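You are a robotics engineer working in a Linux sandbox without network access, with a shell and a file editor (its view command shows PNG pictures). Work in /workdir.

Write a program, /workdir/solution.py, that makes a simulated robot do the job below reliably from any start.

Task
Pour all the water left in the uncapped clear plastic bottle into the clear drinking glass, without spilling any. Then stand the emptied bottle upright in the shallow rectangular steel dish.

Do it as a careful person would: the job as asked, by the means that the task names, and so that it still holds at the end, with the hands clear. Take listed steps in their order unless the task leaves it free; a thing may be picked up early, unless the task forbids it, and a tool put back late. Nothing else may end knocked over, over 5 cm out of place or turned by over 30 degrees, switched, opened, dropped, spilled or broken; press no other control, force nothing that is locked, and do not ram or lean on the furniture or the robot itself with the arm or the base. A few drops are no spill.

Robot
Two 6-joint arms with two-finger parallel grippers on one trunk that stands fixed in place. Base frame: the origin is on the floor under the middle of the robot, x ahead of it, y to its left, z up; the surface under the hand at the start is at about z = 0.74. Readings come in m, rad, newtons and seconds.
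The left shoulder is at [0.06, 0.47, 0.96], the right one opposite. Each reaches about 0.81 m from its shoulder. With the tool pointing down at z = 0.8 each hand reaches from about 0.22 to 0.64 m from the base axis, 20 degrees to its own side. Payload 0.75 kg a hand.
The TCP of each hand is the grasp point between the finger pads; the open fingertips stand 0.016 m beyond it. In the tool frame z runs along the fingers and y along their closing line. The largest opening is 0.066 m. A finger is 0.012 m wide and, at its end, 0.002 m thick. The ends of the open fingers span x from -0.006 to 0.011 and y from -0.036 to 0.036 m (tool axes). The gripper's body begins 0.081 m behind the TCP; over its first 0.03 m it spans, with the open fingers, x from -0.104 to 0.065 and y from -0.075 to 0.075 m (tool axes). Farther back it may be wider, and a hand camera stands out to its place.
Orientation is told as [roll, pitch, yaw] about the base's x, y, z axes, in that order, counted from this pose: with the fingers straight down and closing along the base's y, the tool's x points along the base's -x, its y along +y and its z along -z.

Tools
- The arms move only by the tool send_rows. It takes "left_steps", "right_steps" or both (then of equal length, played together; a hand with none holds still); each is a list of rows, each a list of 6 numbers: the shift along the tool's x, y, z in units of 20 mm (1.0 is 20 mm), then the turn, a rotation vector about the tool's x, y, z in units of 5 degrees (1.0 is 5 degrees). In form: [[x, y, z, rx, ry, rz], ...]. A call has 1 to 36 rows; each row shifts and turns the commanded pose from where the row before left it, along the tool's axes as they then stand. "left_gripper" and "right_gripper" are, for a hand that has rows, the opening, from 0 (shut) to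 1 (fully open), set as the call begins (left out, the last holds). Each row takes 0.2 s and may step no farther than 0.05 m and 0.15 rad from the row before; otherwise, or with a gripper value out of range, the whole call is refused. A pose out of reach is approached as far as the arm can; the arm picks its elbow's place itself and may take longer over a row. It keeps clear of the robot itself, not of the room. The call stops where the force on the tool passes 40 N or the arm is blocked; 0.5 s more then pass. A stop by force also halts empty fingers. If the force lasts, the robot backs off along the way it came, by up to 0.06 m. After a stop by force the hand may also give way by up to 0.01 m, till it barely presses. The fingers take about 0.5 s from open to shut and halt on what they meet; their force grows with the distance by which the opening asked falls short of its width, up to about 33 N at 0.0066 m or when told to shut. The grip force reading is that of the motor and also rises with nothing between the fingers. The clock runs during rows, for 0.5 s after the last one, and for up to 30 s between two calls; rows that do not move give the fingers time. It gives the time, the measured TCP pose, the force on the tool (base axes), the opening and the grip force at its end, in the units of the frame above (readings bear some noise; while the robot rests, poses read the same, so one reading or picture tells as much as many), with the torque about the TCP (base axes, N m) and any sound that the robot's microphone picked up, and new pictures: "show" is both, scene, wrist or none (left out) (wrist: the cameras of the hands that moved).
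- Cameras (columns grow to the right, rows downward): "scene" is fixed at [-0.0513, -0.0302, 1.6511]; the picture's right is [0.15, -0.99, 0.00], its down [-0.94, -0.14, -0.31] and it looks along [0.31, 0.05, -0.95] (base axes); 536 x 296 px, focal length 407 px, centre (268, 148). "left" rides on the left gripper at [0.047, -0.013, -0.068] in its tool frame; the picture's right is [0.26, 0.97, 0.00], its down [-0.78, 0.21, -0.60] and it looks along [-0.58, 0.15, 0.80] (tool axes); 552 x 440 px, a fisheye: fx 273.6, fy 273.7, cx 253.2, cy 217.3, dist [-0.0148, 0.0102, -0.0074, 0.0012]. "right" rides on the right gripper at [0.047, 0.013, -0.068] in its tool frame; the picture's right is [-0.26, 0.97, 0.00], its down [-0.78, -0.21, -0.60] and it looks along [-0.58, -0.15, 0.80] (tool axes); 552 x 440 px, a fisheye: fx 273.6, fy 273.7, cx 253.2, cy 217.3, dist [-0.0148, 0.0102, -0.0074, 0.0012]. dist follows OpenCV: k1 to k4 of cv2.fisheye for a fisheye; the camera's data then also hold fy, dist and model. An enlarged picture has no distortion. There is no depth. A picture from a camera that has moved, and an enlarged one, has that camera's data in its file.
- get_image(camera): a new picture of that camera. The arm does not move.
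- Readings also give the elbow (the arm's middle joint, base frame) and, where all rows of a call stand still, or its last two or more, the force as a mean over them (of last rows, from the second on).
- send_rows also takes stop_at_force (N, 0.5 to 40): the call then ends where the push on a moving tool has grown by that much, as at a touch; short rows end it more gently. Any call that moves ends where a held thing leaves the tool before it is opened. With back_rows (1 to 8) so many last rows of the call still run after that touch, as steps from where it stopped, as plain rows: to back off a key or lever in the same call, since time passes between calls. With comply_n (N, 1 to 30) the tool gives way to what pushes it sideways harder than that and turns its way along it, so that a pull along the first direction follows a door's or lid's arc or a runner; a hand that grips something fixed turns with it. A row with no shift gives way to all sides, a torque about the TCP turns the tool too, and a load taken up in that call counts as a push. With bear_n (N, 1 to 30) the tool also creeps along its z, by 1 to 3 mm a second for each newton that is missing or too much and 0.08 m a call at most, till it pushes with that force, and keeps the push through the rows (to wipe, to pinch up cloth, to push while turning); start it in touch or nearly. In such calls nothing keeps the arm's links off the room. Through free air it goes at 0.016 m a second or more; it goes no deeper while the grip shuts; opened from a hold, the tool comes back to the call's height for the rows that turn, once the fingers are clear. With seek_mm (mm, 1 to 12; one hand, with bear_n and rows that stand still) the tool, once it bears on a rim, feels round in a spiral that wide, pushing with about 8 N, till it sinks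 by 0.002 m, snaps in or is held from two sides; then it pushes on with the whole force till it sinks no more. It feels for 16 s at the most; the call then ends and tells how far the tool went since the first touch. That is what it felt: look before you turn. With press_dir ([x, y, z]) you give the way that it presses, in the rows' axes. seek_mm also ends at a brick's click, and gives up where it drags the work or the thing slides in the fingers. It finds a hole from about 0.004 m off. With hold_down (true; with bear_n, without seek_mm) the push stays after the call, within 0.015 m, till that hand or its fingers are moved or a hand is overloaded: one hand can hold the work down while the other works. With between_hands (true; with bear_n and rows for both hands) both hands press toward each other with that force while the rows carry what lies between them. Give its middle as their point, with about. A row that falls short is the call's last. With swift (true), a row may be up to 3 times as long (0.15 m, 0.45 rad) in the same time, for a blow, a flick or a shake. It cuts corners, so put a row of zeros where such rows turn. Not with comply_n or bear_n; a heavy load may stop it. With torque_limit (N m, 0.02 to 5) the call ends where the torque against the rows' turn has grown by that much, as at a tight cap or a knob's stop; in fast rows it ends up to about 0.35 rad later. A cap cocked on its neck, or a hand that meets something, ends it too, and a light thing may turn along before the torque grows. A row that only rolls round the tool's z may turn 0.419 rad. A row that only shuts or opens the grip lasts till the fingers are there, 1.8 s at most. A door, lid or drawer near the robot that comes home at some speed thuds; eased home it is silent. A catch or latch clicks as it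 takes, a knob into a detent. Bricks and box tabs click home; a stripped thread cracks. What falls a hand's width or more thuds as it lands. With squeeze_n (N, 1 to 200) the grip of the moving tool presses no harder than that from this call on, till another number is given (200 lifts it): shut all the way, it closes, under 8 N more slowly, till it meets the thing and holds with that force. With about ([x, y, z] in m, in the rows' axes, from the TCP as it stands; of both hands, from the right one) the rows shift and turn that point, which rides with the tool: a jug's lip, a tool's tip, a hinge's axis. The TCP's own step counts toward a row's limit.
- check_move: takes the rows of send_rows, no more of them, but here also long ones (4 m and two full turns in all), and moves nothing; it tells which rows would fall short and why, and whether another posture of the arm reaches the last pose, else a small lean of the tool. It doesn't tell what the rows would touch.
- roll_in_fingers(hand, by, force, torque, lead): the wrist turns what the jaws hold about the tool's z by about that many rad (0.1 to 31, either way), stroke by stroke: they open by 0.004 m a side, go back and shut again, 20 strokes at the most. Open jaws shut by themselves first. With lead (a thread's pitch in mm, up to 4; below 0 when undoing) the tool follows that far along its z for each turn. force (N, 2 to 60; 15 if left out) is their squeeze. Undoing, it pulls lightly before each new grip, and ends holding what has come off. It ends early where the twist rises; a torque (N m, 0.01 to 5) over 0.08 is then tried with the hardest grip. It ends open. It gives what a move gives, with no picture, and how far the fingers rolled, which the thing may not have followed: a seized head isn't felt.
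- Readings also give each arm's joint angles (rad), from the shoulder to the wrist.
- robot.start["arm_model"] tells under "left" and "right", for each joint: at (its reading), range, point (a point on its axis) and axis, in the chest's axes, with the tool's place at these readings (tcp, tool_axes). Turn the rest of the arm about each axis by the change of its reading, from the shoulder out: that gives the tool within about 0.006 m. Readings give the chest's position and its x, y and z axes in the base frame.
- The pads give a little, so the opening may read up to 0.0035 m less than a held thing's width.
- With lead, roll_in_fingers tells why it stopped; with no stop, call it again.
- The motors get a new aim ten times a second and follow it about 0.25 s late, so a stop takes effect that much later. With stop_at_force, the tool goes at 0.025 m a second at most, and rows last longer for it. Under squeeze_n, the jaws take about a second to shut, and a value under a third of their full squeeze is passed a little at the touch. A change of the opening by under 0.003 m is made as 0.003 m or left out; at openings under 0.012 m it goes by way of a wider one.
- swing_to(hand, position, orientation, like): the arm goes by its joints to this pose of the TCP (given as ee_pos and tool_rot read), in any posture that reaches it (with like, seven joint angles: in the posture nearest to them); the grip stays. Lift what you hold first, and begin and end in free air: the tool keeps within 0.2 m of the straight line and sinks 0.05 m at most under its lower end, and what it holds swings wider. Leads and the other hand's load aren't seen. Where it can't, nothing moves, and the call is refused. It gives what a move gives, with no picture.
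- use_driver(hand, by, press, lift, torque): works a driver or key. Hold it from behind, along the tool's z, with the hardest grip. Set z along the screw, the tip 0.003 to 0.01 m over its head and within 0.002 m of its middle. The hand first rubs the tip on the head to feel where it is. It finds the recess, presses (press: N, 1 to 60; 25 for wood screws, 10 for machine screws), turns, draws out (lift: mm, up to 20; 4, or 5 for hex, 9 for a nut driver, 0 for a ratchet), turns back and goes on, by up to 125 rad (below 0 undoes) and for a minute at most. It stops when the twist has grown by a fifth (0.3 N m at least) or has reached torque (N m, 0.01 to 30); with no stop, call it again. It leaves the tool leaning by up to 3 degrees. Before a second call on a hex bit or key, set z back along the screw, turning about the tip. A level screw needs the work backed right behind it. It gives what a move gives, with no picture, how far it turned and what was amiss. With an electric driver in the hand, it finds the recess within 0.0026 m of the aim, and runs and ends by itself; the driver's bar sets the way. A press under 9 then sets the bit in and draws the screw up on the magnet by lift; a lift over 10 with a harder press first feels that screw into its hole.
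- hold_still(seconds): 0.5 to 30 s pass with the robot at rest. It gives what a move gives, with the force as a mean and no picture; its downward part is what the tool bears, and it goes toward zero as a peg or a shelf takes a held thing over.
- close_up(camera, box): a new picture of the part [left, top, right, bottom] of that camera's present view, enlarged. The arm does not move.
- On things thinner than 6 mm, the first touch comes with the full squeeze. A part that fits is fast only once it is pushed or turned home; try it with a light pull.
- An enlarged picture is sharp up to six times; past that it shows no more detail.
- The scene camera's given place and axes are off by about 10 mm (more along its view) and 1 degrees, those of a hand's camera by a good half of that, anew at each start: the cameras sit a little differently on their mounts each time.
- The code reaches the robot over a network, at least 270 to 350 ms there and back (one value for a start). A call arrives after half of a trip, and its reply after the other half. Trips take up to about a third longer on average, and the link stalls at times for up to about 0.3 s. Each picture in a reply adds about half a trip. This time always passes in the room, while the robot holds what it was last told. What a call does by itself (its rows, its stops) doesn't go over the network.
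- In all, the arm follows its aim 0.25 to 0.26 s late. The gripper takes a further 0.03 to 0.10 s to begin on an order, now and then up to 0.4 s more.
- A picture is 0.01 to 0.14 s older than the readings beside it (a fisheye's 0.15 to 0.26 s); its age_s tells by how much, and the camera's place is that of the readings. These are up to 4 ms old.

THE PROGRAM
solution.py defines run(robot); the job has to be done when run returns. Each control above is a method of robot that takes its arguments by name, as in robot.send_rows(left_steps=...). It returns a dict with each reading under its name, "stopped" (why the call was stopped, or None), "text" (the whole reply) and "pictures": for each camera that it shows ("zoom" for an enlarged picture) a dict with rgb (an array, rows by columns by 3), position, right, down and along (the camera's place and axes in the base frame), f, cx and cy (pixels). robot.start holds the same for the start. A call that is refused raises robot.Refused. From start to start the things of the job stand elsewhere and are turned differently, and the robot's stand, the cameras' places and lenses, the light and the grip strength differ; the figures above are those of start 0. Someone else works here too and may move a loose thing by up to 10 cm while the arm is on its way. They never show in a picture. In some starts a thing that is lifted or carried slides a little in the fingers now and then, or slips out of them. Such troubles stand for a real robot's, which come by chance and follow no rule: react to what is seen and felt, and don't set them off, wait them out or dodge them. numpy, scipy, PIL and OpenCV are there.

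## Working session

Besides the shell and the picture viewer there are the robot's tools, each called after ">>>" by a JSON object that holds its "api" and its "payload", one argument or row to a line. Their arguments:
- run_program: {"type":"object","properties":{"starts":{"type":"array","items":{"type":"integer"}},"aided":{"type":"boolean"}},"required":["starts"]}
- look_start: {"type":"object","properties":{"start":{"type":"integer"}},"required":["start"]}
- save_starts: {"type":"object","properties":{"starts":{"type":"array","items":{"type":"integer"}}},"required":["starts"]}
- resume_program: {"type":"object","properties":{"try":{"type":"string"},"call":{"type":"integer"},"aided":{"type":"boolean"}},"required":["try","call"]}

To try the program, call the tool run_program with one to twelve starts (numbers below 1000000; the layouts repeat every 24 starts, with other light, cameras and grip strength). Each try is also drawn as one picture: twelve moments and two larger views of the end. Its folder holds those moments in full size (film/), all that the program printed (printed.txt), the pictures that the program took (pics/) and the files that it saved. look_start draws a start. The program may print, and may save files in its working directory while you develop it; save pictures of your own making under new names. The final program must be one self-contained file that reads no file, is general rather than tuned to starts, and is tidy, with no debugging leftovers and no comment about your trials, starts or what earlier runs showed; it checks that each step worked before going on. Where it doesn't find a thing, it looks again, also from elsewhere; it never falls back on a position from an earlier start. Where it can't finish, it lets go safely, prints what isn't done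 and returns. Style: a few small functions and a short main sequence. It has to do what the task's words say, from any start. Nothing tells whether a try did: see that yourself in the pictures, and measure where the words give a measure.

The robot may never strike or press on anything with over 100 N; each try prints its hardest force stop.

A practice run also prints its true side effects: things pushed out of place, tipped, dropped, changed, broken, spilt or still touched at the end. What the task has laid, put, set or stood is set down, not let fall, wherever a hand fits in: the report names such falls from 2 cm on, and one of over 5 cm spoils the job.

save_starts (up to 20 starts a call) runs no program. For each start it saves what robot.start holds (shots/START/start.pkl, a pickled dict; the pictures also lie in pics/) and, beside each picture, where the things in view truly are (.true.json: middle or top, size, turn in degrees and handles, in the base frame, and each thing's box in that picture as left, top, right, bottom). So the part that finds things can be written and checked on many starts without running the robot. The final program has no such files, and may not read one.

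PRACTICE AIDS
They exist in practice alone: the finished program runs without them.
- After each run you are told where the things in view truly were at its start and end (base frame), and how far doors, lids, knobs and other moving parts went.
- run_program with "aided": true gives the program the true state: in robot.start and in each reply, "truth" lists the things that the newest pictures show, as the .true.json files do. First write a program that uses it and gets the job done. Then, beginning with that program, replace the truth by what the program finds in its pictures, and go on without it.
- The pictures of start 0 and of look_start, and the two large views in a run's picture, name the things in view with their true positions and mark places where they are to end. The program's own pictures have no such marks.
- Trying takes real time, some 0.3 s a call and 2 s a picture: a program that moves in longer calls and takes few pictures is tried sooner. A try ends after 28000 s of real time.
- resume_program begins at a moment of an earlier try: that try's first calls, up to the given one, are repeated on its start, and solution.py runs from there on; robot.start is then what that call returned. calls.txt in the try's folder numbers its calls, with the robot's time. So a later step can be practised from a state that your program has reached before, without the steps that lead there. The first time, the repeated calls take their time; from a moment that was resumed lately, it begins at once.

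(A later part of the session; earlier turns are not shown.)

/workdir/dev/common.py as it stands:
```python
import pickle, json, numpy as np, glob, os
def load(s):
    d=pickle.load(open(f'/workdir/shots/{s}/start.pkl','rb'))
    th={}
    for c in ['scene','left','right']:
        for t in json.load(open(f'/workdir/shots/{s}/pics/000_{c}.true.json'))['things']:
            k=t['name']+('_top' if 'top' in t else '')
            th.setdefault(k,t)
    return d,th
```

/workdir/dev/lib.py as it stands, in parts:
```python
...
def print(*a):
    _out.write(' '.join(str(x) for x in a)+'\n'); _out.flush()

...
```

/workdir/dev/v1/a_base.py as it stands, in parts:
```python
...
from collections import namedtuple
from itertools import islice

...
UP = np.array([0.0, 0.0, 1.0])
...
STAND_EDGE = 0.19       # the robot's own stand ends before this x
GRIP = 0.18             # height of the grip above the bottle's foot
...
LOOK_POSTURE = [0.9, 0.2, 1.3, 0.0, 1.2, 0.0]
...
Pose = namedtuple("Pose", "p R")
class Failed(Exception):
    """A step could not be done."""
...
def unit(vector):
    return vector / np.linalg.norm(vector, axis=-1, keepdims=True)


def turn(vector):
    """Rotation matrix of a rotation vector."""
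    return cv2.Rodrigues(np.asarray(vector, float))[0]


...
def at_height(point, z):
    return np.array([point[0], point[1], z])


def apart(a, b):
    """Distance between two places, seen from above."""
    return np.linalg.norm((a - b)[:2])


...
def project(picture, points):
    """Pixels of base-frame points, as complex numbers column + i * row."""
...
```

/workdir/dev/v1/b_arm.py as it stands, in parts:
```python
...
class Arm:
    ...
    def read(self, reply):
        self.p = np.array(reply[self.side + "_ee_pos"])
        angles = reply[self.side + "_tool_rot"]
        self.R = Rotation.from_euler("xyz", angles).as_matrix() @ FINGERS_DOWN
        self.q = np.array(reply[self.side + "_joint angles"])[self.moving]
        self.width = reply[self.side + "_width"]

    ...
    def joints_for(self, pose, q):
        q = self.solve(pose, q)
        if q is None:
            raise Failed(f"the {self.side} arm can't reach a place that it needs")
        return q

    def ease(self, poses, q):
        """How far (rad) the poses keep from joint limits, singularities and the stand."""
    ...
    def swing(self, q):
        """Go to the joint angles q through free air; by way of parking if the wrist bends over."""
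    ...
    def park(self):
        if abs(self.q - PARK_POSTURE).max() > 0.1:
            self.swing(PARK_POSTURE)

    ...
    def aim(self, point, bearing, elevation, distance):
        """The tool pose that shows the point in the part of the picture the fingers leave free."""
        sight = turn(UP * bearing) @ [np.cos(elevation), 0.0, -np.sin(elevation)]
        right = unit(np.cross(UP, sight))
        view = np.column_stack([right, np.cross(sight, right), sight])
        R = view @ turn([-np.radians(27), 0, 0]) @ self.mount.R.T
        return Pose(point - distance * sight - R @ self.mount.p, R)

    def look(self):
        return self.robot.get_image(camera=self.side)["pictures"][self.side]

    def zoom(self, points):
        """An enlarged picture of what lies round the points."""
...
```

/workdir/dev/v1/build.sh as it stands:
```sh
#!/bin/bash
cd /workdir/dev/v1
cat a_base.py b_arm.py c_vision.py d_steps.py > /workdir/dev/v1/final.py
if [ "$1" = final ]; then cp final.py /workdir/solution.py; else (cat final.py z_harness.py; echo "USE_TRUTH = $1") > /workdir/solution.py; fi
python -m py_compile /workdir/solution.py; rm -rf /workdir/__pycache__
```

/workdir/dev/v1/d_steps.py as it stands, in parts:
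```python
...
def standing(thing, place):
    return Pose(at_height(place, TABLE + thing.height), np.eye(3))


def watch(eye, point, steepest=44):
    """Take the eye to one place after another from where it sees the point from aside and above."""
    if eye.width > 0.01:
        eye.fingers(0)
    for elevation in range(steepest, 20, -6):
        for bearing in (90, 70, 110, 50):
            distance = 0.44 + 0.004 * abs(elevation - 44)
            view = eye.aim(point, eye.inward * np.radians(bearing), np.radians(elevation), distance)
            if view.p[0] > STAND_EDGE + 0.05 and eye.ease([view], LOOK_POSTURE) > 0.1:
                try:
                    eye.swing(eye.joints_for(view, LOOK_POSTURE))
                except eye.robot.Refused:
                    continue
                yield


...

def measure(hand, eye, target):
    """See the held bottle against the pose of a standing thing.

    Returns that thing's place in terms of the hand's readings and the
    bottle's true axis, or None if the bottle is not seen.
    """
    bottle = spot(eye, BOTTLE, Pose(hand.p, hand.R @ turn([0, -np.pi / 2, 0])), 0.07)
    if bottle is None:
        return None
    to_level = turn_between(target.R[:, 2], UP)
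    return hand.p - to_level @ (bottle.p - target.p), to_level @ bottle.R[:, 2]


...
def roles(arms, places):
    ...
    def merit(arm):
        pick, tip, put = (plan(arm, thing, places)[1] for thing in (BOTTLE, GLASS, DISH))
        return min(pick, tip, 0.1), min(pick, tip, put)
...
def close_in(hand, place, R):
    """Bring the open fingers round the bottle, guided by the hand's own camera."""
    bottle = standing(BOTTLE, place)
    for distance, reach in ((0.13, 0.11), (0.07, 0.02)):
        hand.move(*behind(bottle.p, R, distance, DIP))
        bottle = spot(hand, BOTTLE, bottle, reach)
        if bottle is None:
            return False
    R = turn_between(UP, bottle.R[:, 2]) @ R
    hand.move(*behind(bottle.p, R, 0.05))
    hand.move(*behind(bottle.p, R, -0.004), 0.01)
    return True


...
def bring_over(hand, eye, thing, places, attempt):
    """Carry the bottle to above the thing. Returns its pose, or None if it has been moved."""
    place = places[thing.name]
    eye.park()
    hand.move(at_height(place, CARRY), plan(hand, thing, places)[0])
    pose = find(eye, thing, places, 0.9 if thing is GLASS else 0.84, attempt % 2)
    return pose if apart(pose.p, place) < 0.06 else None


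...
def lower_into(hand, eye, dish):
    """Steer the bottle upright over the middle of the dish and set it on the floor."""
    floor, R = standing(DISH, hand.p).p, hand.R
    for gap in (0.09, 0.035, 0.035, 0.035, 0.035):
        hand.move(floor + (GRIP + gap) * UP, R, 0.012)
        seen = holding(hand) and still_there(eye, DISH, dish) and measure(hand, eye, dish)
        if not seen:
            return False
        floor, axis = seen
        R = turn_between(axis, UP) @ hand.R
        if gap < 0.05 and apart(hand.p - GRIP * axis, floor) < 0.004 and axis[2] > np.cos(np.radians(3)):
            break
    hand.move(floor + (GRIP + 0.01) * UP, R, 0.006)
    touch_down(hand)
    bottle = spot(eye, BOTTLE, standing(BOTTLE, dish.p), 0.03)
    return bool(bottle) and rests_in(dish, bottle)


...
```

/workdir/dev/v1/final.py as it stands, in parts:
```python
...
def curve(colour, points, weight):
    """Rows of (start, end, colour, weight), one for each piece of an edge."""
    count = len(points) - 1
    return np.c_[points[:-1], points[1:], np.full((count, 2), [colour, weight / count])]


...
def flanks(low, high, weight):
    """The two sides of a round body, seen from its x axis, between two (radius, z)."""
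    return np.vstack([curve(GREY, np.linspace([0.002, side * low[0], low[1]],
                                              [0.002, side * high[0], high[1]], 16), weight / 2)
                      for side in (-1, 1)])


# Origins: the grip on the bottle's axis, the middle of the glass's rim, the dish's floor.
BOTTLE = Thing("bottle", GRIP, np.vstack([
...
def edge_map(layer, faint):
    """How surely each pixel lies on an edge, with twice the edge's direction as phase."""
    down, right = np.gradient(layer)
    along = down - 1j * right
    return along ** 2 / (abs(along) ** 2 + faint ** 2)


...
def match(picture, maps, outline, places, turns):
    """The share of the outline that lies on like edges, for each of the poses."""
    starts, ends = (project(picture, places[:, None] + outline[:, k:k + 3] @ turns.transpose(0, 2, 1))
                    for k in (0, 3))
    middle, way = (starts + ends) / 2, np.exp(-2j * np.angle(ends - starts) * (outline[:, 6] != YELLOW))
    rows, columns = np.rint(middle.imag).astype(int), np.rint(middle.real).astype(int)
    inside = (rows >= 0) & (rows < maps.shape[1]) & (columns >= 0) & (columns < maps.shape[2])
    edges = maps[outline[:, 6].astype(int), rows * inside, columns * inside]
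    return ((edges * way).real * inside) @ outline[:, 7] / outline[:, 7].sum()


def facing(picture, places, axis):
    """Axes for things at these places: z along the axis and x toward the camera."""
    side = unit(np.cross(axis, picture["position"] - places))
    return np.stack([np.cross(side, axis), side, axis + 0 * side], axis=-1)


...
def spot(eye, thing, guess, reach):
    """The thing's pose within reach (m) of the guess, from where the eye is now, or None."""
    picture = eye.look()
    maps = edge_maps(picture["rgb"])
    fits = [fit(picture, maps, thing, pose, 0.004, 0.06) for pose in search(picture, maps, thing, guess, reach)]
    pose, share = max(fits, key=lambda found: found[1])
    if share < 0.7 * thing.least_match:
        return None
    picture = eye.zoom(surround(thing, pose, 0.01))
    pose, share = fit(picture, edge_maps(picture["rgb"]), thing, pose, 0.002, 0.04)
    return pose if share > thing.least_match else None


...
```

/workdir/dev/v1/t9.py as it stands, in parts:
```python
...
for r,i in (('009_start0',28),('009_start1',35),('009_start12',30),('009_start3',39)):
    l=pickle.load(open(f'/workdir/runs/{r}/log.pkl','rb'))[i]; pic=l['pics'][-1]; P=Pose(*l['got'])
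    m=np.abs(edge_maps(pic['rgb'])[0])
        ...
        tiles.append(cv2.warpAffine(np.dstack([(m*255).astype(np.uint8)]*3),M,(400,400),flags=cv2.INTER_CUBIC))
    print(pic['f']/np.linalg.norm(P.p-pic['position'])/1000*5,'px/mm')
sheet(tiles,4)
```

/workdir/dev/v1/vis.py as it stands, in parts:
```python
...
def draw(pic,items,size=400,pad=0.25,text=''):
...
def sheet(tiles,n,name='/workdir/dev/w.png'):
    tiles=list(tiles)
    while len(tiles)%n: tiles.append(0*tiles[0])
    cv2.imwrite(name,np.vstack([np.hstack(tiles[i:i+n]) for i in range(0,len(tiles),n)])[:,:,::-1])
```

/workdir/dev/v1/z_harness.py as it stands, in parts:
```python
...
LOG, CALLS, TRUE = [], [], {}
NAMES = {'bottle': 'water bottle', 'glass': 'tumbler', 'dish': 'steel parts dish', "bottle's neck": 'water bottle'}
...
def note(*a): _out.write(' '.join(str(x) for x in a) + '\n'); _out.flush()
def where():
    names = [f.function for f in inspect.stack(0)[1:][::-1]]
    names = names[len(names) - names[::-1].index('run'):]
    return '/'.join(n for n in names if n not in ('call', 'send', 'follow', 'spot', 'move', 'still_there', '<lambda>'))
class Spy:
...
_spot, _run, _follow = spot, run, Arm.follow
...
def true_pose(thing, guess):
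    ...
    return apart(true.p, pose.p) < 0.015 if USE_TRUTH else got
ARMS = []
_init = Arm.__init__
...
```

View /workdir/dev/w.png

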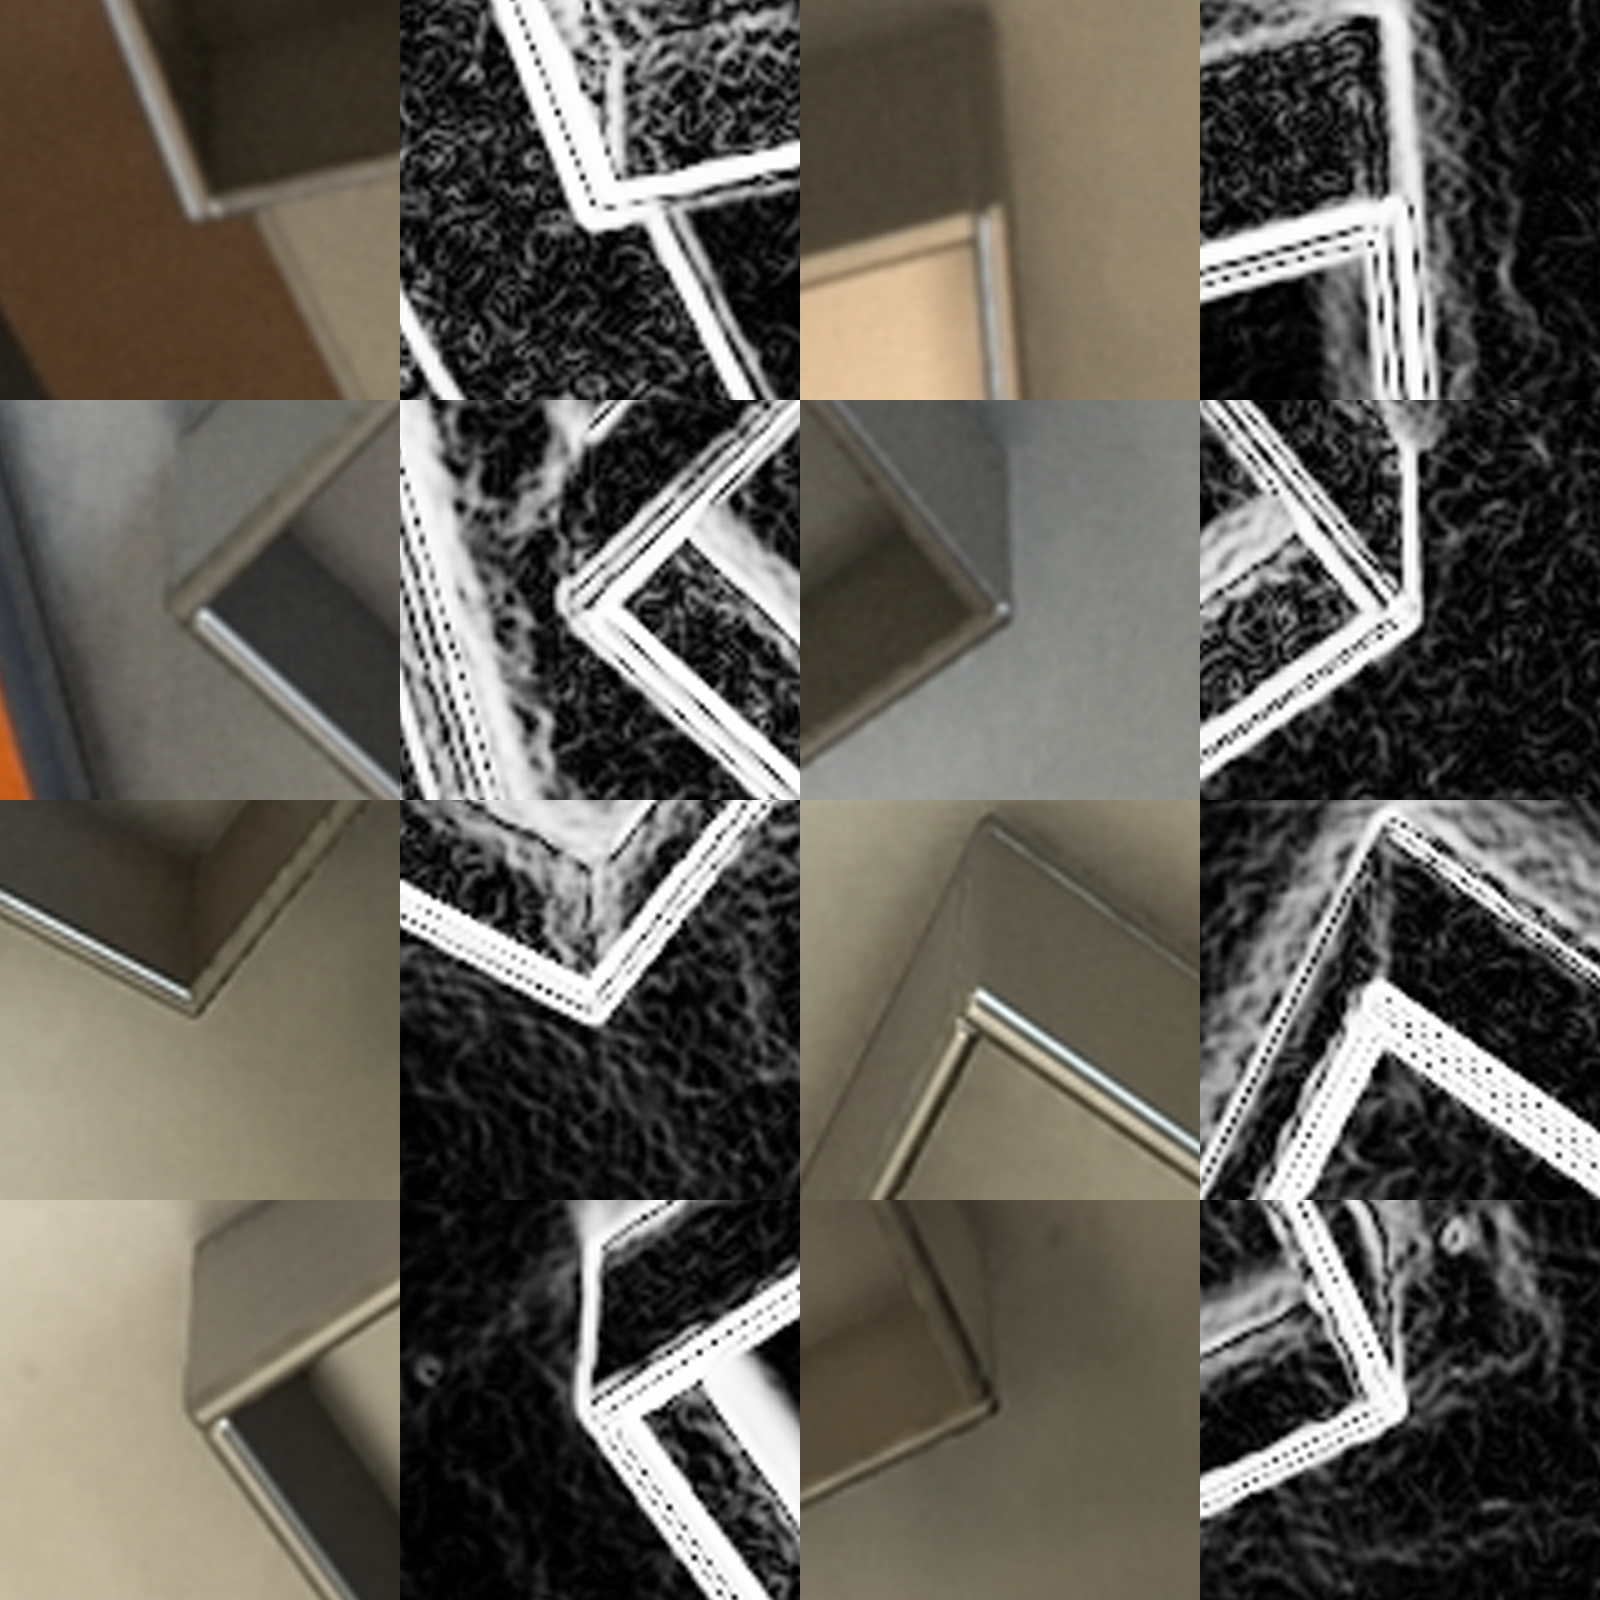

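```bash
cd /workdir/dev/v1; cp -r ../v1 ../v1_backup; cat > c_vision.py <<'E'
# ---------------------------------------------------------------- seeing

GREY, YELLOW, GREEN = range(3)
Thing = namedtuple("Thing", "name height round outline blur least_match turns")


def curve(colour, points, weight):
    """Rows of (start, end, colour, weight), one for each piece of an edge."""
    count = len(points) - 1
    return np.c_[points[:-1], points[1:], np.full((count, 2), [colour, weight / count])]


def circle(colour, radius, z, weight, span=np.pi):
    angles = np.linspace(-span, span, int(20 * span))
    points = np.c_[radius * np.cos(angles), radius * np.sin(angles), np.full(len(angles), z)]
    return curve(colour, points, weight)


def rectangle(length, width, z, weight):
    corners = np.array([[1, 1], [-1, 1], [-1, -1], [1, -1], [1, 1]]) * [length / 2, width / 2]
    return np.vstack([curve(GREY, np.linspace([*a, z], [*b, z], 22), weight / 4)
                      for a, b in zip(corners, corners[1:])])


def flanks(low, high, weight):
    """The two sides of a round body, seen from its x axis, between two (radius, z)."""
    return np.vstack([curve(GREY, np.linspace([0.002, side * low[0], low[1]],
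                                              [0.002, side * high[0], high[1]], 16), weight / 2)
                      for side in (-1, 1)])


# Origins: the grip on the bottle's axis, the middle of the glass's rim, the dish's floor.
BOTTLE = Thing("bottle", GRIP, round=True, blur=0.0004, least_match=0.36,
               turns=[[lean, 0, 0] for lean in (-0.16, -0.08, 0, 0.08, 0.16)],
               outline=np.vstack([circle(YELLOW, 0.0155, 0.2 - GRIP, 0.3),
                                  circle(GREEN, 0.032, 0.112 - GRIP, 0.3),
                                  circle(GREEN, 0.032, 0.064 - GRIP, 0.2, span=1.4),
                                  flanks((0.032, 0.05 - GRIP), (0.032, 0.125 - GRIP), 0.2)]))
GLASS = Thing("glass", 0.092, round=True, blur=0.001, least_match=0.55, turns=[[0, 0, 0]],
              outline=np.vstack([circle(GREY, 0.0386, 0.0, 0.85),
                                 flanks((0.037, -0.05), (0.0395, -0.005), 0.15)]))
DISH = Thing("dish", 0.002, round=False, blur=0.0013, least_match=0.5,
             turns=[[0, 0, yaw] for yaw in np.radians(range(0, 180, 10))],
             outline=np.vstack([rectangle(0.117, 0.087, 0.0165, 0.85),
                                rectangle(0.12, 0.09, -0.002, 0.15)]))


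def edge_map(layer, faint):
    """How surely each pixel lies on an edge, with twice the edge's direction as phase."""
    down, right = np.gradient(layer)
    along = down - 1j * right
    return along ** 2 / (abs(along) ** 2 + faint ** 2)


def edge_maps(picture):
    """Maps of the edges in grey, of yellow, and of the edges of green."""
    image = cv2.GaussianBlur(picture["rgb"].astype(np.float32), (0, 0), 0.7) + 12
    red, green, blue = np.moveaxis(np.log(image), 2, 0)
    tint = np.minimum(red, green) - blue - abs(red - green)
    leaf = green - np.maximum(red, blue)
    return np.array([edge_map(green, 0.025),
                     np.clip((tint - np.median(tint) - 0.15) / 0.3, 0, 1),
                     edge_map(np.maximum(leaf - np.median(leaf), 0.05), 0.03)], np.complex64)


def soften(picture, maps, place, blur):
    """The maps blurred by as many pixels as the length blur (m) takes up at the place."""
    pixels = max(blur * picture["f"] / np.linalg.norm(place - picture["position"]), 0.7)
    pairs = maps.view(np.float32).reshape(*maps.shape, 2)
    soft = np.array([cv2.GaussianBlur(pair, (0, 0), pixels) for pair in pairs])
    return soft.view(np.complex64)[..., 0]


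def match(picture, maps, outline, places, turns):
    """The share of the outline that lies on like edges, for each of the poses."""
    starts, ends = (project(picture, places[:, None] + outline[:, k:k + 3] @ turns.swapaxes(1, 2))
                    for k in (0, 3))
    colours, weights = outline[:, 6].astype(int), outline[:, 7]
    middle = (starts + ends) / 2
    rows, columns = np.rint(middle.imag).astype(int), np.rint(middle.real).astype(int)
    inside = (rows >= 0) & (rows < maps.shape[1]) & (columns >= 0) & (columns < maps.shape[2])
    edges = maps[colours, rows * inside, columns * inside] * inside
    way = np.exp(-2j * np.angle(ends - starts) * (colours != YELLOW))
    return (edges * way).real @ weights / weights.sum()


def facing(picture, places, axis):
    """Axes for things at these places: z along the axis and x toward the camera."""
    side = unit(np.cross(axis, picture["position"] - places))
    return np.stack([np.cross(side, axis), side, np.broadcast_to(axis, side.shape)], axis=-1)


def fit(picture, maps, thing, guess, shift, lean):
    """The thing's best pose within about shift (m) and lean (rad) of the guess, and its match.

    Clouds of trial poses, begun at several ranges, contract on ever sharper maps.
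    """
    random = np.random.default_rng(0)
    R = facing(picture, guess.p, guess.R[:, 2]) if thing.round else guess.R
    pivot = thing.outline[:, :3].mean(axis=0)
    centre = guess.p + R @ pivot
    sight = centre - picture["position"]
    spread = np.diag([shift] * 3 + [lean, lean, 0 if thing.round else lean]) ** 2
    spread[:3, :3] += np.outer(sight, sight) * 0.02 ** 2
    cost = 0.003 / np.repeat([0.06 * np.linalg.norm(sight), lean], 3) ** 2
    clouds = [(np.r_[sight * nearer, 0, 0, 0], spread) for nearer in np.linspace(-0.08, 0.08, 5)]
    for blur in np.geomspace(shift / 2 + thing.blur, thing.blur, 4):
        soft, shares = soften(picture, maps, centre, blur), []
        for k, (mean, spread) in enumerate(clouds):
            for _ in range(5):
                tries = random.multivariate_normal(mean, spread, 150, check_valid="ignore")
                turns = R @ Rotation.from_rotvec(tries[:, 3:]).as_matrix()
                places = centre + tries[:, :3] - turns @ pivot
                matches = match(picture, soft, thing.outline, places, turns) - tries ** 2 @ cost
                best = tries[np.argsort(-matches)[:20]]
                spread = 0.3 * spread + 0.7 * (best - mean).T @ (best - mean) / len(best)
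                mean = best.mean(axis=0)
            clouds[k] = mean, spread
            shares.append(matches.max())
    mean = clouds[np.argmax(shares)][0]
    R = R @ turn(mean[3:])
    return Pose(centre + mean[:3] - R @ pivot, R), max(shares)


def search(picture, maps, thing, guess, reach):
    """The likeliest poses of the thing within reach (m) of the guess, from a coarse grid."""
    sight = guess.p - picture["position"]
    distance, view = np.linalg.norm(sight), facing(picture, guess.p + UP, unit(sight))
    span = 1.5 * reach + 0.03
    steps = [np.arange(-span, span, distance * share) for share in (0.011, 0.011, 0.07)]
    offsets = np.stack(np.meshgrid(*steps), axis=-1).reshape(-1, 3) @ view.T
    places = guess.p + offsets[(abs(offsets) < [reach, reach, 0.04]).all(axis=1)]
    rays, axes = unit(places - picture["position"]), facing(picture, places, guess.R[:, 2])
    soft = soften(picture, maps, guess.p, 0.006 * distance)
    turns = [turn(vector) for vector in thing.turns]
    parts = np.array_split(np.arange(len(places)), len(places) // 1000 + 1)
    matches = np.hstack([[match(picture, soft, thing.outline[::3], places[part], axes[part] @ R)
                          for R in turns] for part in parts])
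    for _ in range(4):
        j, k = np.unravel_index(np.argmax(matches), matches.shape)
        yield Pose(places[k], axes[k] @ turns[j])
        matches[:, np.linalg.norm(rays - rays[k], axis=1) < 0.035] = -1


def surround(thing, pose, margin):
    """Points that enclose the thing with a margin (m), of at most 0.04 m up and down."""
    points = pose.p + thing.outline[:, :3] @ pose.R.T
    steps = np.diag([margin, margin, min(margin, 0.04)])
    return np.vstack([points + step for step in (*steps, *-steps)])


def spot(eye, thing, guess, reach):
    """The thing's pose within reach (m) of the guess, from where the eye is now, or None."""
    picture = eye.zoom(surround(thing, guess, reach))
    maps = edge_maps(picture)
    fits = [fit(picture, maps, thing, pose, 0.004, 0.06)
            for pose in search(picture, maps, thing, guess, reach)]
    for pose, share in sorted(fits, key=lambda found: -found[1])[:2]:
        if share > 0.6 * thing.least_match:
            picture = eye.zoom(surround(thing, pose, 0.01))
            pose, share = fit(picture, edge_maps(picture), thing, pose, 0.002, 0.04)
            near = (abs(pose.p - guess.p) < [reach + 0.03, reach + 0.03, 0.06]).all()
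            if near and share > thing.least_match and pose.R[:, 2] @ guess.R[:, 2] > 0.93:
                return pose
    return None


def still_there(eye, thing, pose):
    """Whether the thing is where the eye, unmoved since, has seen it."""
    picture = eye.zoom(surround(thing, pose, 0.01))
    maps = soften(picture, edge_maps(picture), pose.p, 0.001)
    return match(picture, maps, thing.outline, pose.p[None], pose.R[None])[0] > thing.least_match / 2
E
cat > t8.py <<'E'
from vis import *
import glob
TH={t.name:t for t in (BOTTLE,GLASS,DISH)}
data={'dish':[],'glass':[]}
for r in sorted(glob.glob('/workdir/runs/009*')):
    for i,l in enumerate(pickle.load(open(r+'/log.pkl','rb'))):
        if l['thing'] in data and l['got'] and l['reach']: data[l['thing']].append((l['pics'][-1],edge_maps(l['pics'][-1]),Pose(*l['got']),apart(l['got'][0],l['true'][0])<0.06))
def test(name,T,tag):
    D=data[name]; res=[fit(p,m,T,P,0.002,0.04) for p,m,P,ok in D]
    sc=np.array([s for _,s in res]); ok=np.array([d[3] for d in D])
    rng=np.array([np.linalg.norm(Q.p-p['position'])-np.linalg.norm(P.p-p['position']) for (Q,_),(p,m,P,_) in zip(res,D)])*1000
    print(tag,f'{sc[ok].mean():.3f} min {sc[ok].min():.2f} false',sc[~ok].round(2),'range',rng[ok].round())
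for b in (0.001,0.0013,0.0018): test('dish',DISH._replace(blur=b),b)
for L,W in ((0.117,0.086),(0.117,0.088),(0.117,0.089)): test('dish',DISH._replace(outline=np.vstack([rectangle(L,W,0.0165,0.85),rectangle(0.12,0.09,-0.002,0.15)])),(L,W))
test('dish',DISH._replace(outline=rectangle(0.117,0.087,0.0165,0.85)),'top')
for b in (0.0007,0.001,0.0013): test('glass',GLASS._replace(blur=b),b)
E
python t8.py
```

```text
0.001 0.714 min 0.69 false [0.52 0.68] range [ -5.  -1.   6.  -2.  69.  -7.   5.   2.  -2.   1. -13.   7.]
0.0013 0.670 min 0.64 false [0.48 0.63] range [ -5.   1.   7.  -3.  69.  -6.   4.   2.  -2.   1. -12.   4.]
0.0018 0.588 min 0.54 false [0.45 0.56] range [ -5.   1.   6.  -5.  65.  -7.   3.   2.  -2.   0. -13.   4.]
(0.117, 0.086) 0.669 min 0.63 false [0.48 0.63] range [ -6.   2.   4.  -6.  65. -12.   4.   2.  -2.   0. -19.   2.]
(0.117, 0.088) 0.669 min 0.64 false [0.49 0.62] range [-4.  1.  8. -2.  5. -1.  5.  3. -2.  1. -7.  9.]
(0.117, 0.089) 0.668 min 0.64 false [0.49 0.62] range [-2.  1. 10. -1.  9.  1.  6.  2. -2.  0. -2. 14.]
top 0.724 min 0.68 false [0.52 0.69] range [ -2.   1.   8.  -1.  70.  -6.   4.   1.  -0.  -0. -13.   6.]
0.0007 0.791 min 0.74 false [0.64] range [-4.  1. -5.  1.  1. -2.  9.  7.  0.  4.  1.  7.  2.]
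0.001 0.754 min 0.71 false [0.56] range [-0.  5. -4.  4.  4.  4.  5.  6.  3.  2.  6.  1.  4.]
0.0013 0.719 min 0.67 false [0.5] range [ 0.  5. -3.  6.  5.  4.  6.  5.  5. -1.  6.  1.  6.]
```

```bash
cd /workdir/dev/v1; cat >> t8.py <<'E'
D=[d for d in data['dish']]
tiles=[]
for k in (4,6,9,12,2,13):
    p,m,P,ok=D[k]; Q,s=fit(p,m,DISH,P,0.002,0.04); tiles.append(draw(p,[(DISH,Q)],533,0.12,f'{k} {s:.2f} {Q.R[:,2]}'))
sheet(tiles,3)
E
sed -i 's/^for b in/#for b in/; s/^for L,W/#for L,W/; s/^test(/#test(/' t8.py; python t8.py
```

```text
(no output)
```

View /workdir/dev/w.png

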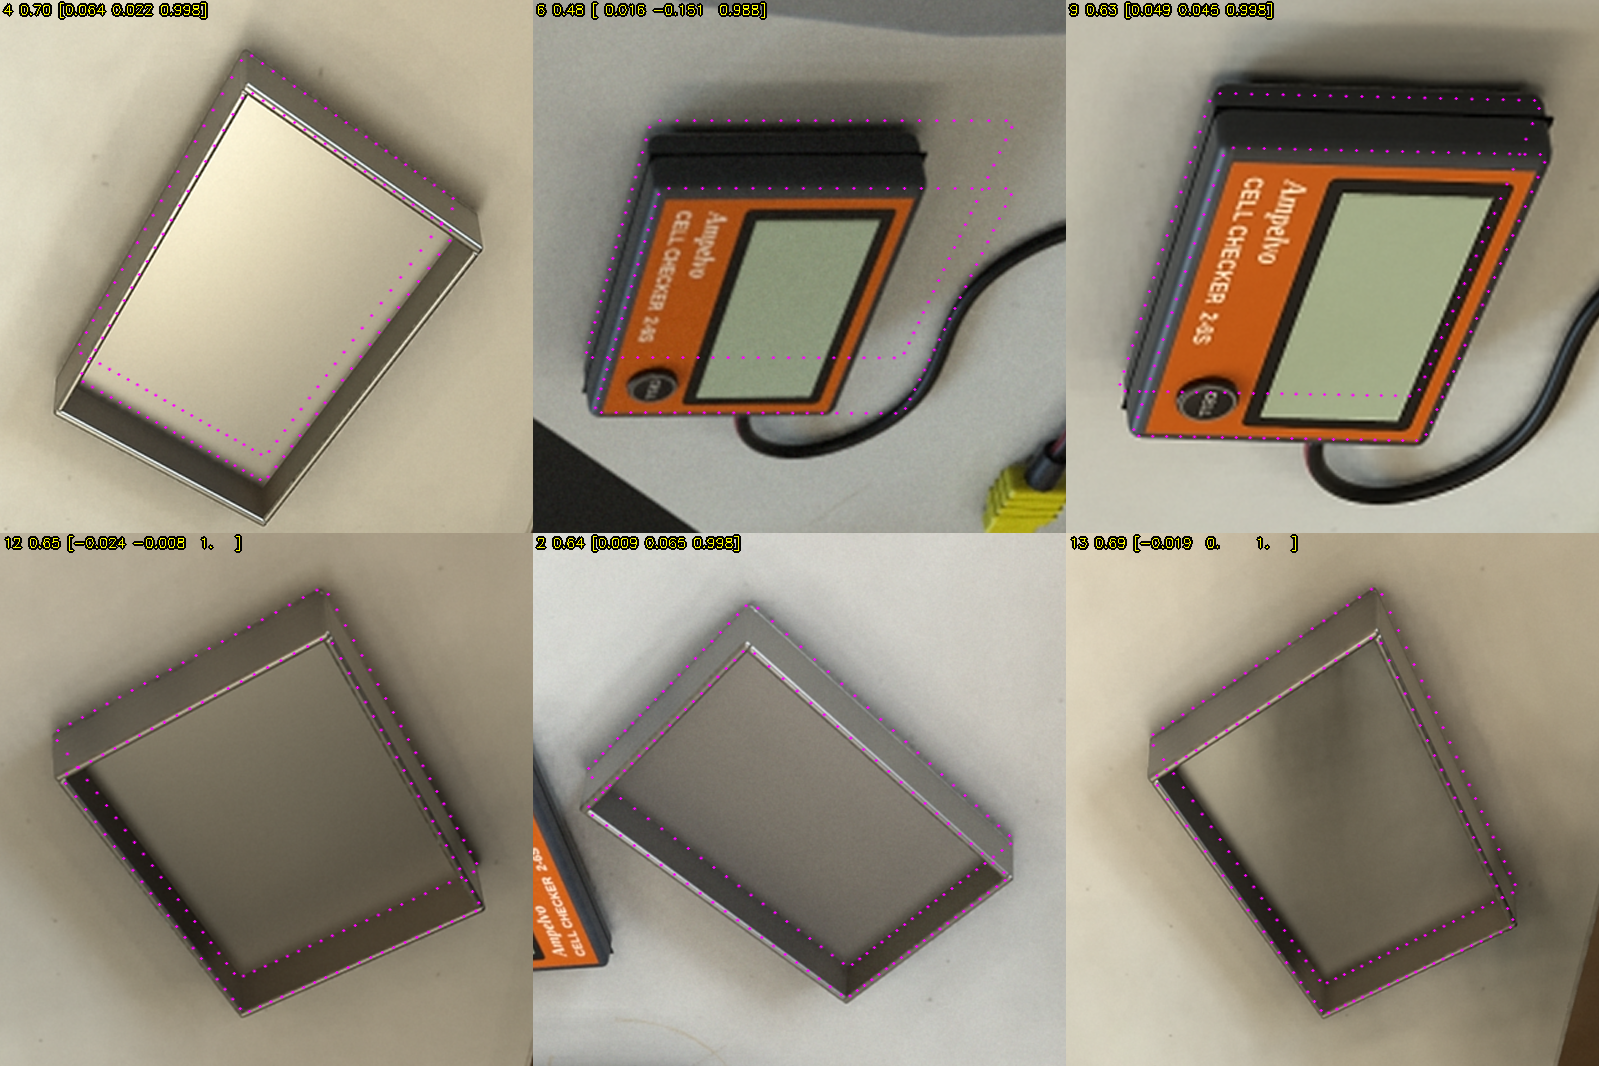

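```bash
cd /workdir/dev/v1; cat > t10.py <<'E'
from vis import *
import glob
D=[]
for r in sorted(glob.glob('/workdir/runs/009*')):
    for i,l in enumerate(pickle.load(open(r+'/log.pkl','rb'))):
        if l['thing']=='dish' and l['got'] and l['reach'] and apart(l['got'][0],l['true'][0])<0.06:
            p=l['pics'][-1]; m=edge_maps(p); T=DISH._replace(outline=np.vstack([rectangle(0.117,0.088,0.0165,0.85),rectangle(0.12,0.09,-0.002,0.15)]))
            D.append((p,m,fit(p,m,T,Pose(*l['got']),0.002,0.04)[0]))
zs=np.arange(-0.010,0.006,0.001)
for label,(L,W),sign in (('near outer',(0.12,0.09),1),('far inner',(0.114,0.084),-1)):
    print(label,zs*1000)
    for p,m,P in D:
        soft=soften(p,m,P.p,0.0005); c=P.R.T@(p['position']-P.p); row=[]
        for z in zs:
            o=rectangle(L,W,z,1); mid=(o[:,:3]+o[:,3:6])/2; n=np.where((np.abs(np.abs(mid[:,0])-L/2)<1e-6)[:,None],np.sign(mid)*[1,0,0],np.sign(mid)*[0,1,0])
            keep=sign*(n@unit(c))>0.25
            row.append(match(p,soft,o[keep],P.p[None],P.R[None])[0])
        print(np.array(row).round(1), round(float(np.degrees(np.arcsin(unit(c)[2])))))
E
python t10.py
```

```text
near outer [-10.  -9.  -8.  -7.  -6.  -5.  -4.  -3.  -2.  -1.  -0.   1.   2.   3.   4.   5.]
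[ 0.3  0.3  0.4  0.4  0.4  0.6  0.6  0.5  0.2  0.2  0.2  0.2  0.1 -0.  -0.  -0. ] 50
[ 0.   0.1  0.2  0.2  0.3  0.3  0.4  0.5  0.4  0.1  0.1  0.1  0.   0.  -0.   0. ] 51
[0.3 0.4 0.4 0.4 0.5 0.5 0.6 0.5 0.5 0.5 0.5 0.4 0.2 0.1 0.1 0. ] 49
[0.3 0.3 0.4 0.4 0.4 0.5 0.6 0.5 0.4 0.4 0.4 0.2 0.1 0.1 0.  0. ] 50
[0.6 0.6 0.6 0.6 0.5 0.6 0.5 0.5 0.5 0.4 0.5 0.5 0.4 0.3 0.2 0.1] 58
[0.5 0.5 0.5 0.5 0.5 0.6 0.6 0.5 0.4 0.5 0.5 0.3 0.2 0.1 0.1 0.1] 53
[0.4 0.4 0.4 0.4 0.3 0.4 0.5 0.6 0.6 0.4 0.3 0.2 0.1 0.  0.  0. ] 62
[ 0.1  0.1  0.2  0.2  0.2  0.4  0.4  0.1  0.2  0.2  0.1  0.  -0.   0.  -0.  -0. ] 52
[0.5 0.5 0.5 0.5 0.5 0.6 0.6 0.6 0.4 0.2 0.2 0.2 0.1 0.  0.  0. ] 48
[0.4 0.3 0.2 0.4 0.5 0.4 0.5 0.6 0.6 0.3 0.2 0.2 0.1 0.  0.  0. ] 50
[0.4 0.5 0.5 0.5 0.5 0.6 0.6 0.7 0.5 0.3 0.3 0.1 0.1 0.  0.  0. ] 49
[0.4 0.5 0.5 0.5 0.5 0.5 0.5 0.5 0.5 0.4 0.4 0.4 0.4 0.3 0.3 0.2] 53
far inner [-10.  -9.  -8.  -7.  -6.  -5.  -4.  -3.  -2.  -1.  -0.   1.   2.   3.   4.   5.]
[-0.  -0.  -0.  -0.   0.1  0.2  0.3  0.4  0.4  0.5  0.5  0.5  0.3  0.1  0.1  0.1] 50
[ 1.   0.9  0.7  0.1 -0.  -0.  -0.   0.   0.1  0.1  0.1  0.1  0.2  0.2  0.2  0.2] 51
[-0.  -0.   0.   0.1  0.1  0.2  0.3  0.4  0.5  0.6  0.6  0.7  0.6  0.3  0.1  0.1] 49
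[-0.  -0.  -0.   0.   0.1  0.2  0.4  0.5  0.6  0.7  0.7  0.6  0.5  0.5  0.3  0.2] 50
[0.2 0.3 0.3 0.4 0.4 0.5 0.6 0.7 0.8 0.7 0.7 0.6 0.5 0.4 0.3 0.3] 58
[0.  0.1 0.2 0.3 0.4 0.5 0.5 0.6 0.6 0.5 0.5 0.3 0.3 0.3 0.3 0.3] 53
[0.6 0.7 0.8 0.9 0.9 0.9 0.9 0.8 0.6 0.4 0.2 0.2 0.3 0.2 0.2 0.2] 62
[ 1.   1.   0.9  0.4  0.  -0.  -0.   0.   0.1  0.1  0.   0.1  0.2  0.2  0.2  0.1] 52
[-0.  -0.  -0.  -0.   0.   0.2  0.3  0.4  0.5  0.4  0.4  0.3  0.1  0.   0.1  0. ] 48
[-0.  -0.  -0.  -0.   0.   0.2  0.3  0.5  0.6  0.5  0.4  0.3  0.2  0.3  0.3  0.1] 50
[-0.  -0.  -0.  -0.   0.   0.2  0.4  0.4  0.5  0.5  0.6  0.4  0.1  0.   0.   0. ] 49
[-0.   0.   0.1  0.3  0.5  0.6  0.7  0.7  0.7  0.7  0.6  0.5  0.5  0.5  0.4  0.3] 53
```

```bash
cd /workdir/dev/v1; cat > t10.py <<'E'
from vis import *
import glob
D=[]
T=DISH._replace(outline=np.vstack([rectangle(0.117,0.088,0.0165,0.85),rectangle(0.12,0.09,-0.003,0.15)]))
for r in sorted(glob.glob('/workdir/runs/009*')):
    for i,l in enumerate(pickle.load(open(r+'/log.pkl','rb'))):
        if l['thing']=='dish' and l['got'] and l['reach'] and apart(l['got'][0],l['true'][0])<0.06:
            p=l['pics'][-1]; m=edge_maps(p)
            D.append((p,m,fit(p,m,T,Pose(*l['got']),0.002,0.04)[0]))
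def maps2(p,s,faint):
    g=np.log(cv2.GaussianBlur(p['rgb'].astype(np.float32),(0,0),0.7)+12)[...,1]
    if s: g=g-cv2.GaussianBlur(g,(0,0),s)
    e=edge_map(g,faint); return np.array([e,0*e,0*e],np.complex64)
def profile(p,m,P):
    soft=soften(p,m,P.p,0.0013); sight=P.p-p['position']; out=[]
    g=np.arange(-0.014,0.0141,0.001); view=facing(p,P.p+UP,unit(sight)); off=np.stack(np.meshgrid(g,g,[0]),-1).reshape(-1,3)@view.T
    for ks in ([-0.16,-0.14,-0.12,-0.1,-0.08],[0],[0.08,0.1,0.12,0.14,0.16,0.18]):
        out.append(max(match(p,soft,T.outline,P.p+k*sight+off,np.array([P.R])).max() for k in ks))
    return out
for s,faint in ((0,0.025),(3,0.02),(2,0.015),(1.5,0.012),(1.5,0.02),(1,0.008),(1,0.015)):
    r=np.array([profile(p,maps2(p,s,faint),P) for p,m,P in D])
    print(s,faint,'true',r[:,1].round(2),'\n    ratio far',(r[:,2]/r[:,1]).round(2),'near',(r[:,0]/r[:,1]).round(2).max())
E
python t10.py
```

```text
0 0.025 true [0.64 0.66 0.65 0.66 0.71 0.68 0.75 0.66 0.65 0.69 0.66 0.71] 
    ratio far [0.56 0.56 0.69 0.88 0.99 0.82 0.73 0.66 0.63 0.69 0.75 0.89] near 0.73
3 0.02 true [0.66 0.67 0.65 0.65 0.75 0.69 0.77 0.7  0.66 0.69 0.65 0.68] 
    ratio far [0.58 0.54 0.63 0.67 0.81 0.66 0.59 0.53 0.55 0.55 0.64 0.74] near 0.63
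2 0.015 true [0.67 0.66 0.65 0.68 0.75 0.7  0.77 0.69 0.67 0.69 0.66 0.68] 
    ratio far [0.58 0.55 0.62 0.64 0.79 0.64 0.57 0.54 0.53 0.54 0.64 0.71] near 0.62
1.5 0.012 true [0.66 0.63 0.65 0.68 0.74 0.69 0.77 0.67 0.66 0.68 0.66 0.68] 
    ratio far [0.58 0.56 0.61 0.63 0.79 0.63 0.56 0.55 0.52 0.54 0.64 0.69] near 0.62
1.5 0.02 true [0.58 0.55 0.58 0.61 0.7  0.65 0.71 0.61 0.6  0.63 0.59 0.62] 
    ratio far [0.56 0.57 0.61 0.62 0.75 0.61 0.54 0.55 0.53 0.54 0.63 0.65] near 0.59
1 0.008 true [0.63 0.58 0.65 0.67 0.72 0.66 0.74 0.64 0.62 0.66 0.64 0.68] 
    ratio far [0.58 0.57 0.59 0.63 0.77 0.65 0.55 0.55 0.52 0.54 0.63 0.67] near 0.62
1 0.015 true [0.53 0.48 0.55 0.58 0.68 0.61 0.67 0.56 0.55 0.59 0.56 0.6 ] 
    ratio far [0.57 0.58 0.59 0.61 0.73 0.63 0.54 0.55 0.52 0.54 0.62 0.63] near 0.58
```

```bash
cd /workdir/dev/v1; python - <<'E'
s=open('c_vision.py').read()
s=s.replace('edge_map(green, 0.025),','edge_map(green - cv2.GaussianBlur(green, (0, 0), 2), 0.015),')
s=s.replace('rectangle(0.117, 0.087, 0.0165, 0.85)','rectangle(0.117, 0.0875, 0.0165, 0.85)').replace('rectangle(0.12, 0.09, -0.002, 0.15)','rectangle(0.12, 0.09, -0.003, 0.15)')
s=s.replace('Maps of the edges in grey, of yellow, and of the edges of green.','Maps of the sharp edges in grey, of yellow, and of the edges of green.')
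open('c_vision.py','w').write(s)
s=open('b_arm.py').read()
s=s.replace('''    def look(self):
        return self.robot.get_image(camera=self.side)["pictures"][self.side]

''','')
open('b_arm.py','w').write(s)
s=open('d_steps.py').read()
a=s.index('def watch('); b=s.index('def measure(')
s=s[:a]+'''def watch(eye, point, skip=0):
    """Take the eye to where it sees the point from aside and above; skip asks for another view."""
    views = []
    for elevation, bearing in product((44, 38, 32, 26), (90, 70, 110, 50)):
        view = eye.aim(point, eye.inward * np.radians(bearing), np.radians(elevation),
                       0.44 + 0.004 * (44 - elevation))
        if view.p[0] > STAND_EDGE + 0.05 and eye.ease([view], LOOK_POSTURE) > 0.1:
            views.append(view)
    for view in views[skip:] + views[:skip]:
        try:
            eye.swing(eye.joints_for(view, LOOK_POSTURE))
            return True
        except eye.robot.Refused:
            continue
    return False


def find(eye, thing, places, height, skip=0):
    """Look for a thing round the place where it was, from several sides if need be."""
    for other, shift in product(range(3), (0.0, -0.08, 0.08)):
        middle = at_height(places[thing.name], height) + [0, eye.inward * shift, 0]
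        pose = watch(eye, middle, skip + other) and spot(eye, thing, standing(thing, middle), 0.13)
        if pose:
            places[thing.name] = pose.p
            return pose
    raise Failed(f"the {thing.name} was not found again")


def survey(arms):
    """Scan the table with both hands' cameras. Returns the things' places by name."""
    places = {}
    for (skip, x), eye in product(enumerate((0.36, 0.46, 0.28)), arms):
        for arm in arms:
            arm.park()
        for y in (0.3, 0.14, -0.02):
            middle = np.array([x, -eye.inward * y, 0.82])
            missing = [thing for thing in THINGS if thing.name not in places]
            for thing in missing if missing and watch(eye, middle, skip) else []:
                pose = spot(eye, thing, standing(thing, middle), 0.14)
                if pose:
                    places[thing.name] = pose.p
        if len(places) == len(THINGS):
            eye.park()
            return places
    raise Failed(f"of the bottle, the glass and the dish, only {sorted(places)} could be found")


'''+s[b:]
s=s.replace("for thing in (BOTTLE, GLASS, DISH))","for thing in THINGS)")
s=s.replace("((0.13, 0.11), (0.07, 0.02))","((0.13, 0.07), (0.07, 0.02))")
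s=s.replace("0.9 if thing is GLASS else 0.84","0.9 if thing is GLASS else 0.85")
s=s.replace("for gap in (0.09, 0.035,","for gap in (0.07, 0.035,")
open('d_steps.py','w').write(s)
s=open('a_base.py').read()
s=s.replace('from itertools import islice','from itertools import product')
open('a_base.py','w').write(s)
s=open('c_vision.py').read()
s=s.replace('''

def edge_map(''','''
THINGS = BOTTLE, GLASS, DISH


def edge_map(''',1).replace('0.15)]))\n\nTHINGS','0.15)]))\nTHINGS')
open('c_vision.py','w').write(s)
s=open('z_harness.py').read()
a=s.index('def spot(eye'); b=s.index('ARMS = []')
s=s[:a]+'''_fit, FITS = fit, []
def fit(*a):
    r = _fit(*a); FITS.append((tuple(r[0]), r[1])); return r
def entry(eye, thing, guess, reach, got, **more):
    true = true_pose(thing, Pose(*got) if got else guess)
    LOG.append(dict(where=where(), side=eye.side, thing=thing.name, guess=tuple(guess), reach=reach, got=got and tuple(got), true=true and tuple(true), fits=list(FITS),
                    pics=eye.robot.pics, truth={k: TRUE.get(k) for k in set(NAMES.values())}, arms={a.side: (a.p, a.R, a.width) for a in ARMS}, **more))
    return true
def spot(eye, thing, guess, reach, *a):
    eye.robot.pics = []; t0 = time.process_time(); FITS.clear()
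    got = _spot(eye, thing, guess, reach, *a); true = entry(eye, thing, guess, reach, got)
    note(f'   spot {len(LOG) - 1} {where()} {eye.side} {thing.name}', got and got.p, got and got.R[:, 2], 'off', got and true and got.p - true.p, np.array([f[1] for f in FITS]).round(2), f'{time.process_time() - t0:.1f}s')
    return got
_still = still_there
def still_there(eye, thing, pose):
    eye.robot.pics = []; FITS.clear(); got = _still(eye, thing, pose); entry(eye, thing, pose, 0, pose, still=got)
    pic = eye.robot.pics[-1]; share = match(pic, soften(pic, edge_maps(pic), pose.p, 0.001), thing.outline, pose.p[None], pose.R[None])[0]
    note(f'   still {len(LOG) - 1} {where()} {thing.name} {share:.2f}', '' if got else 'NOT THERE')
    return got
'''+s[b:]
s=s.replace("'<lambda>')","'<lambda>', 'entry')")
open('z_harness.py','w').write(s)
E
grep -n "THINGS" c_vision.py; ./build.sh False
```

```text
46:THINGS = BOTTLE, GLASS, DISH
```

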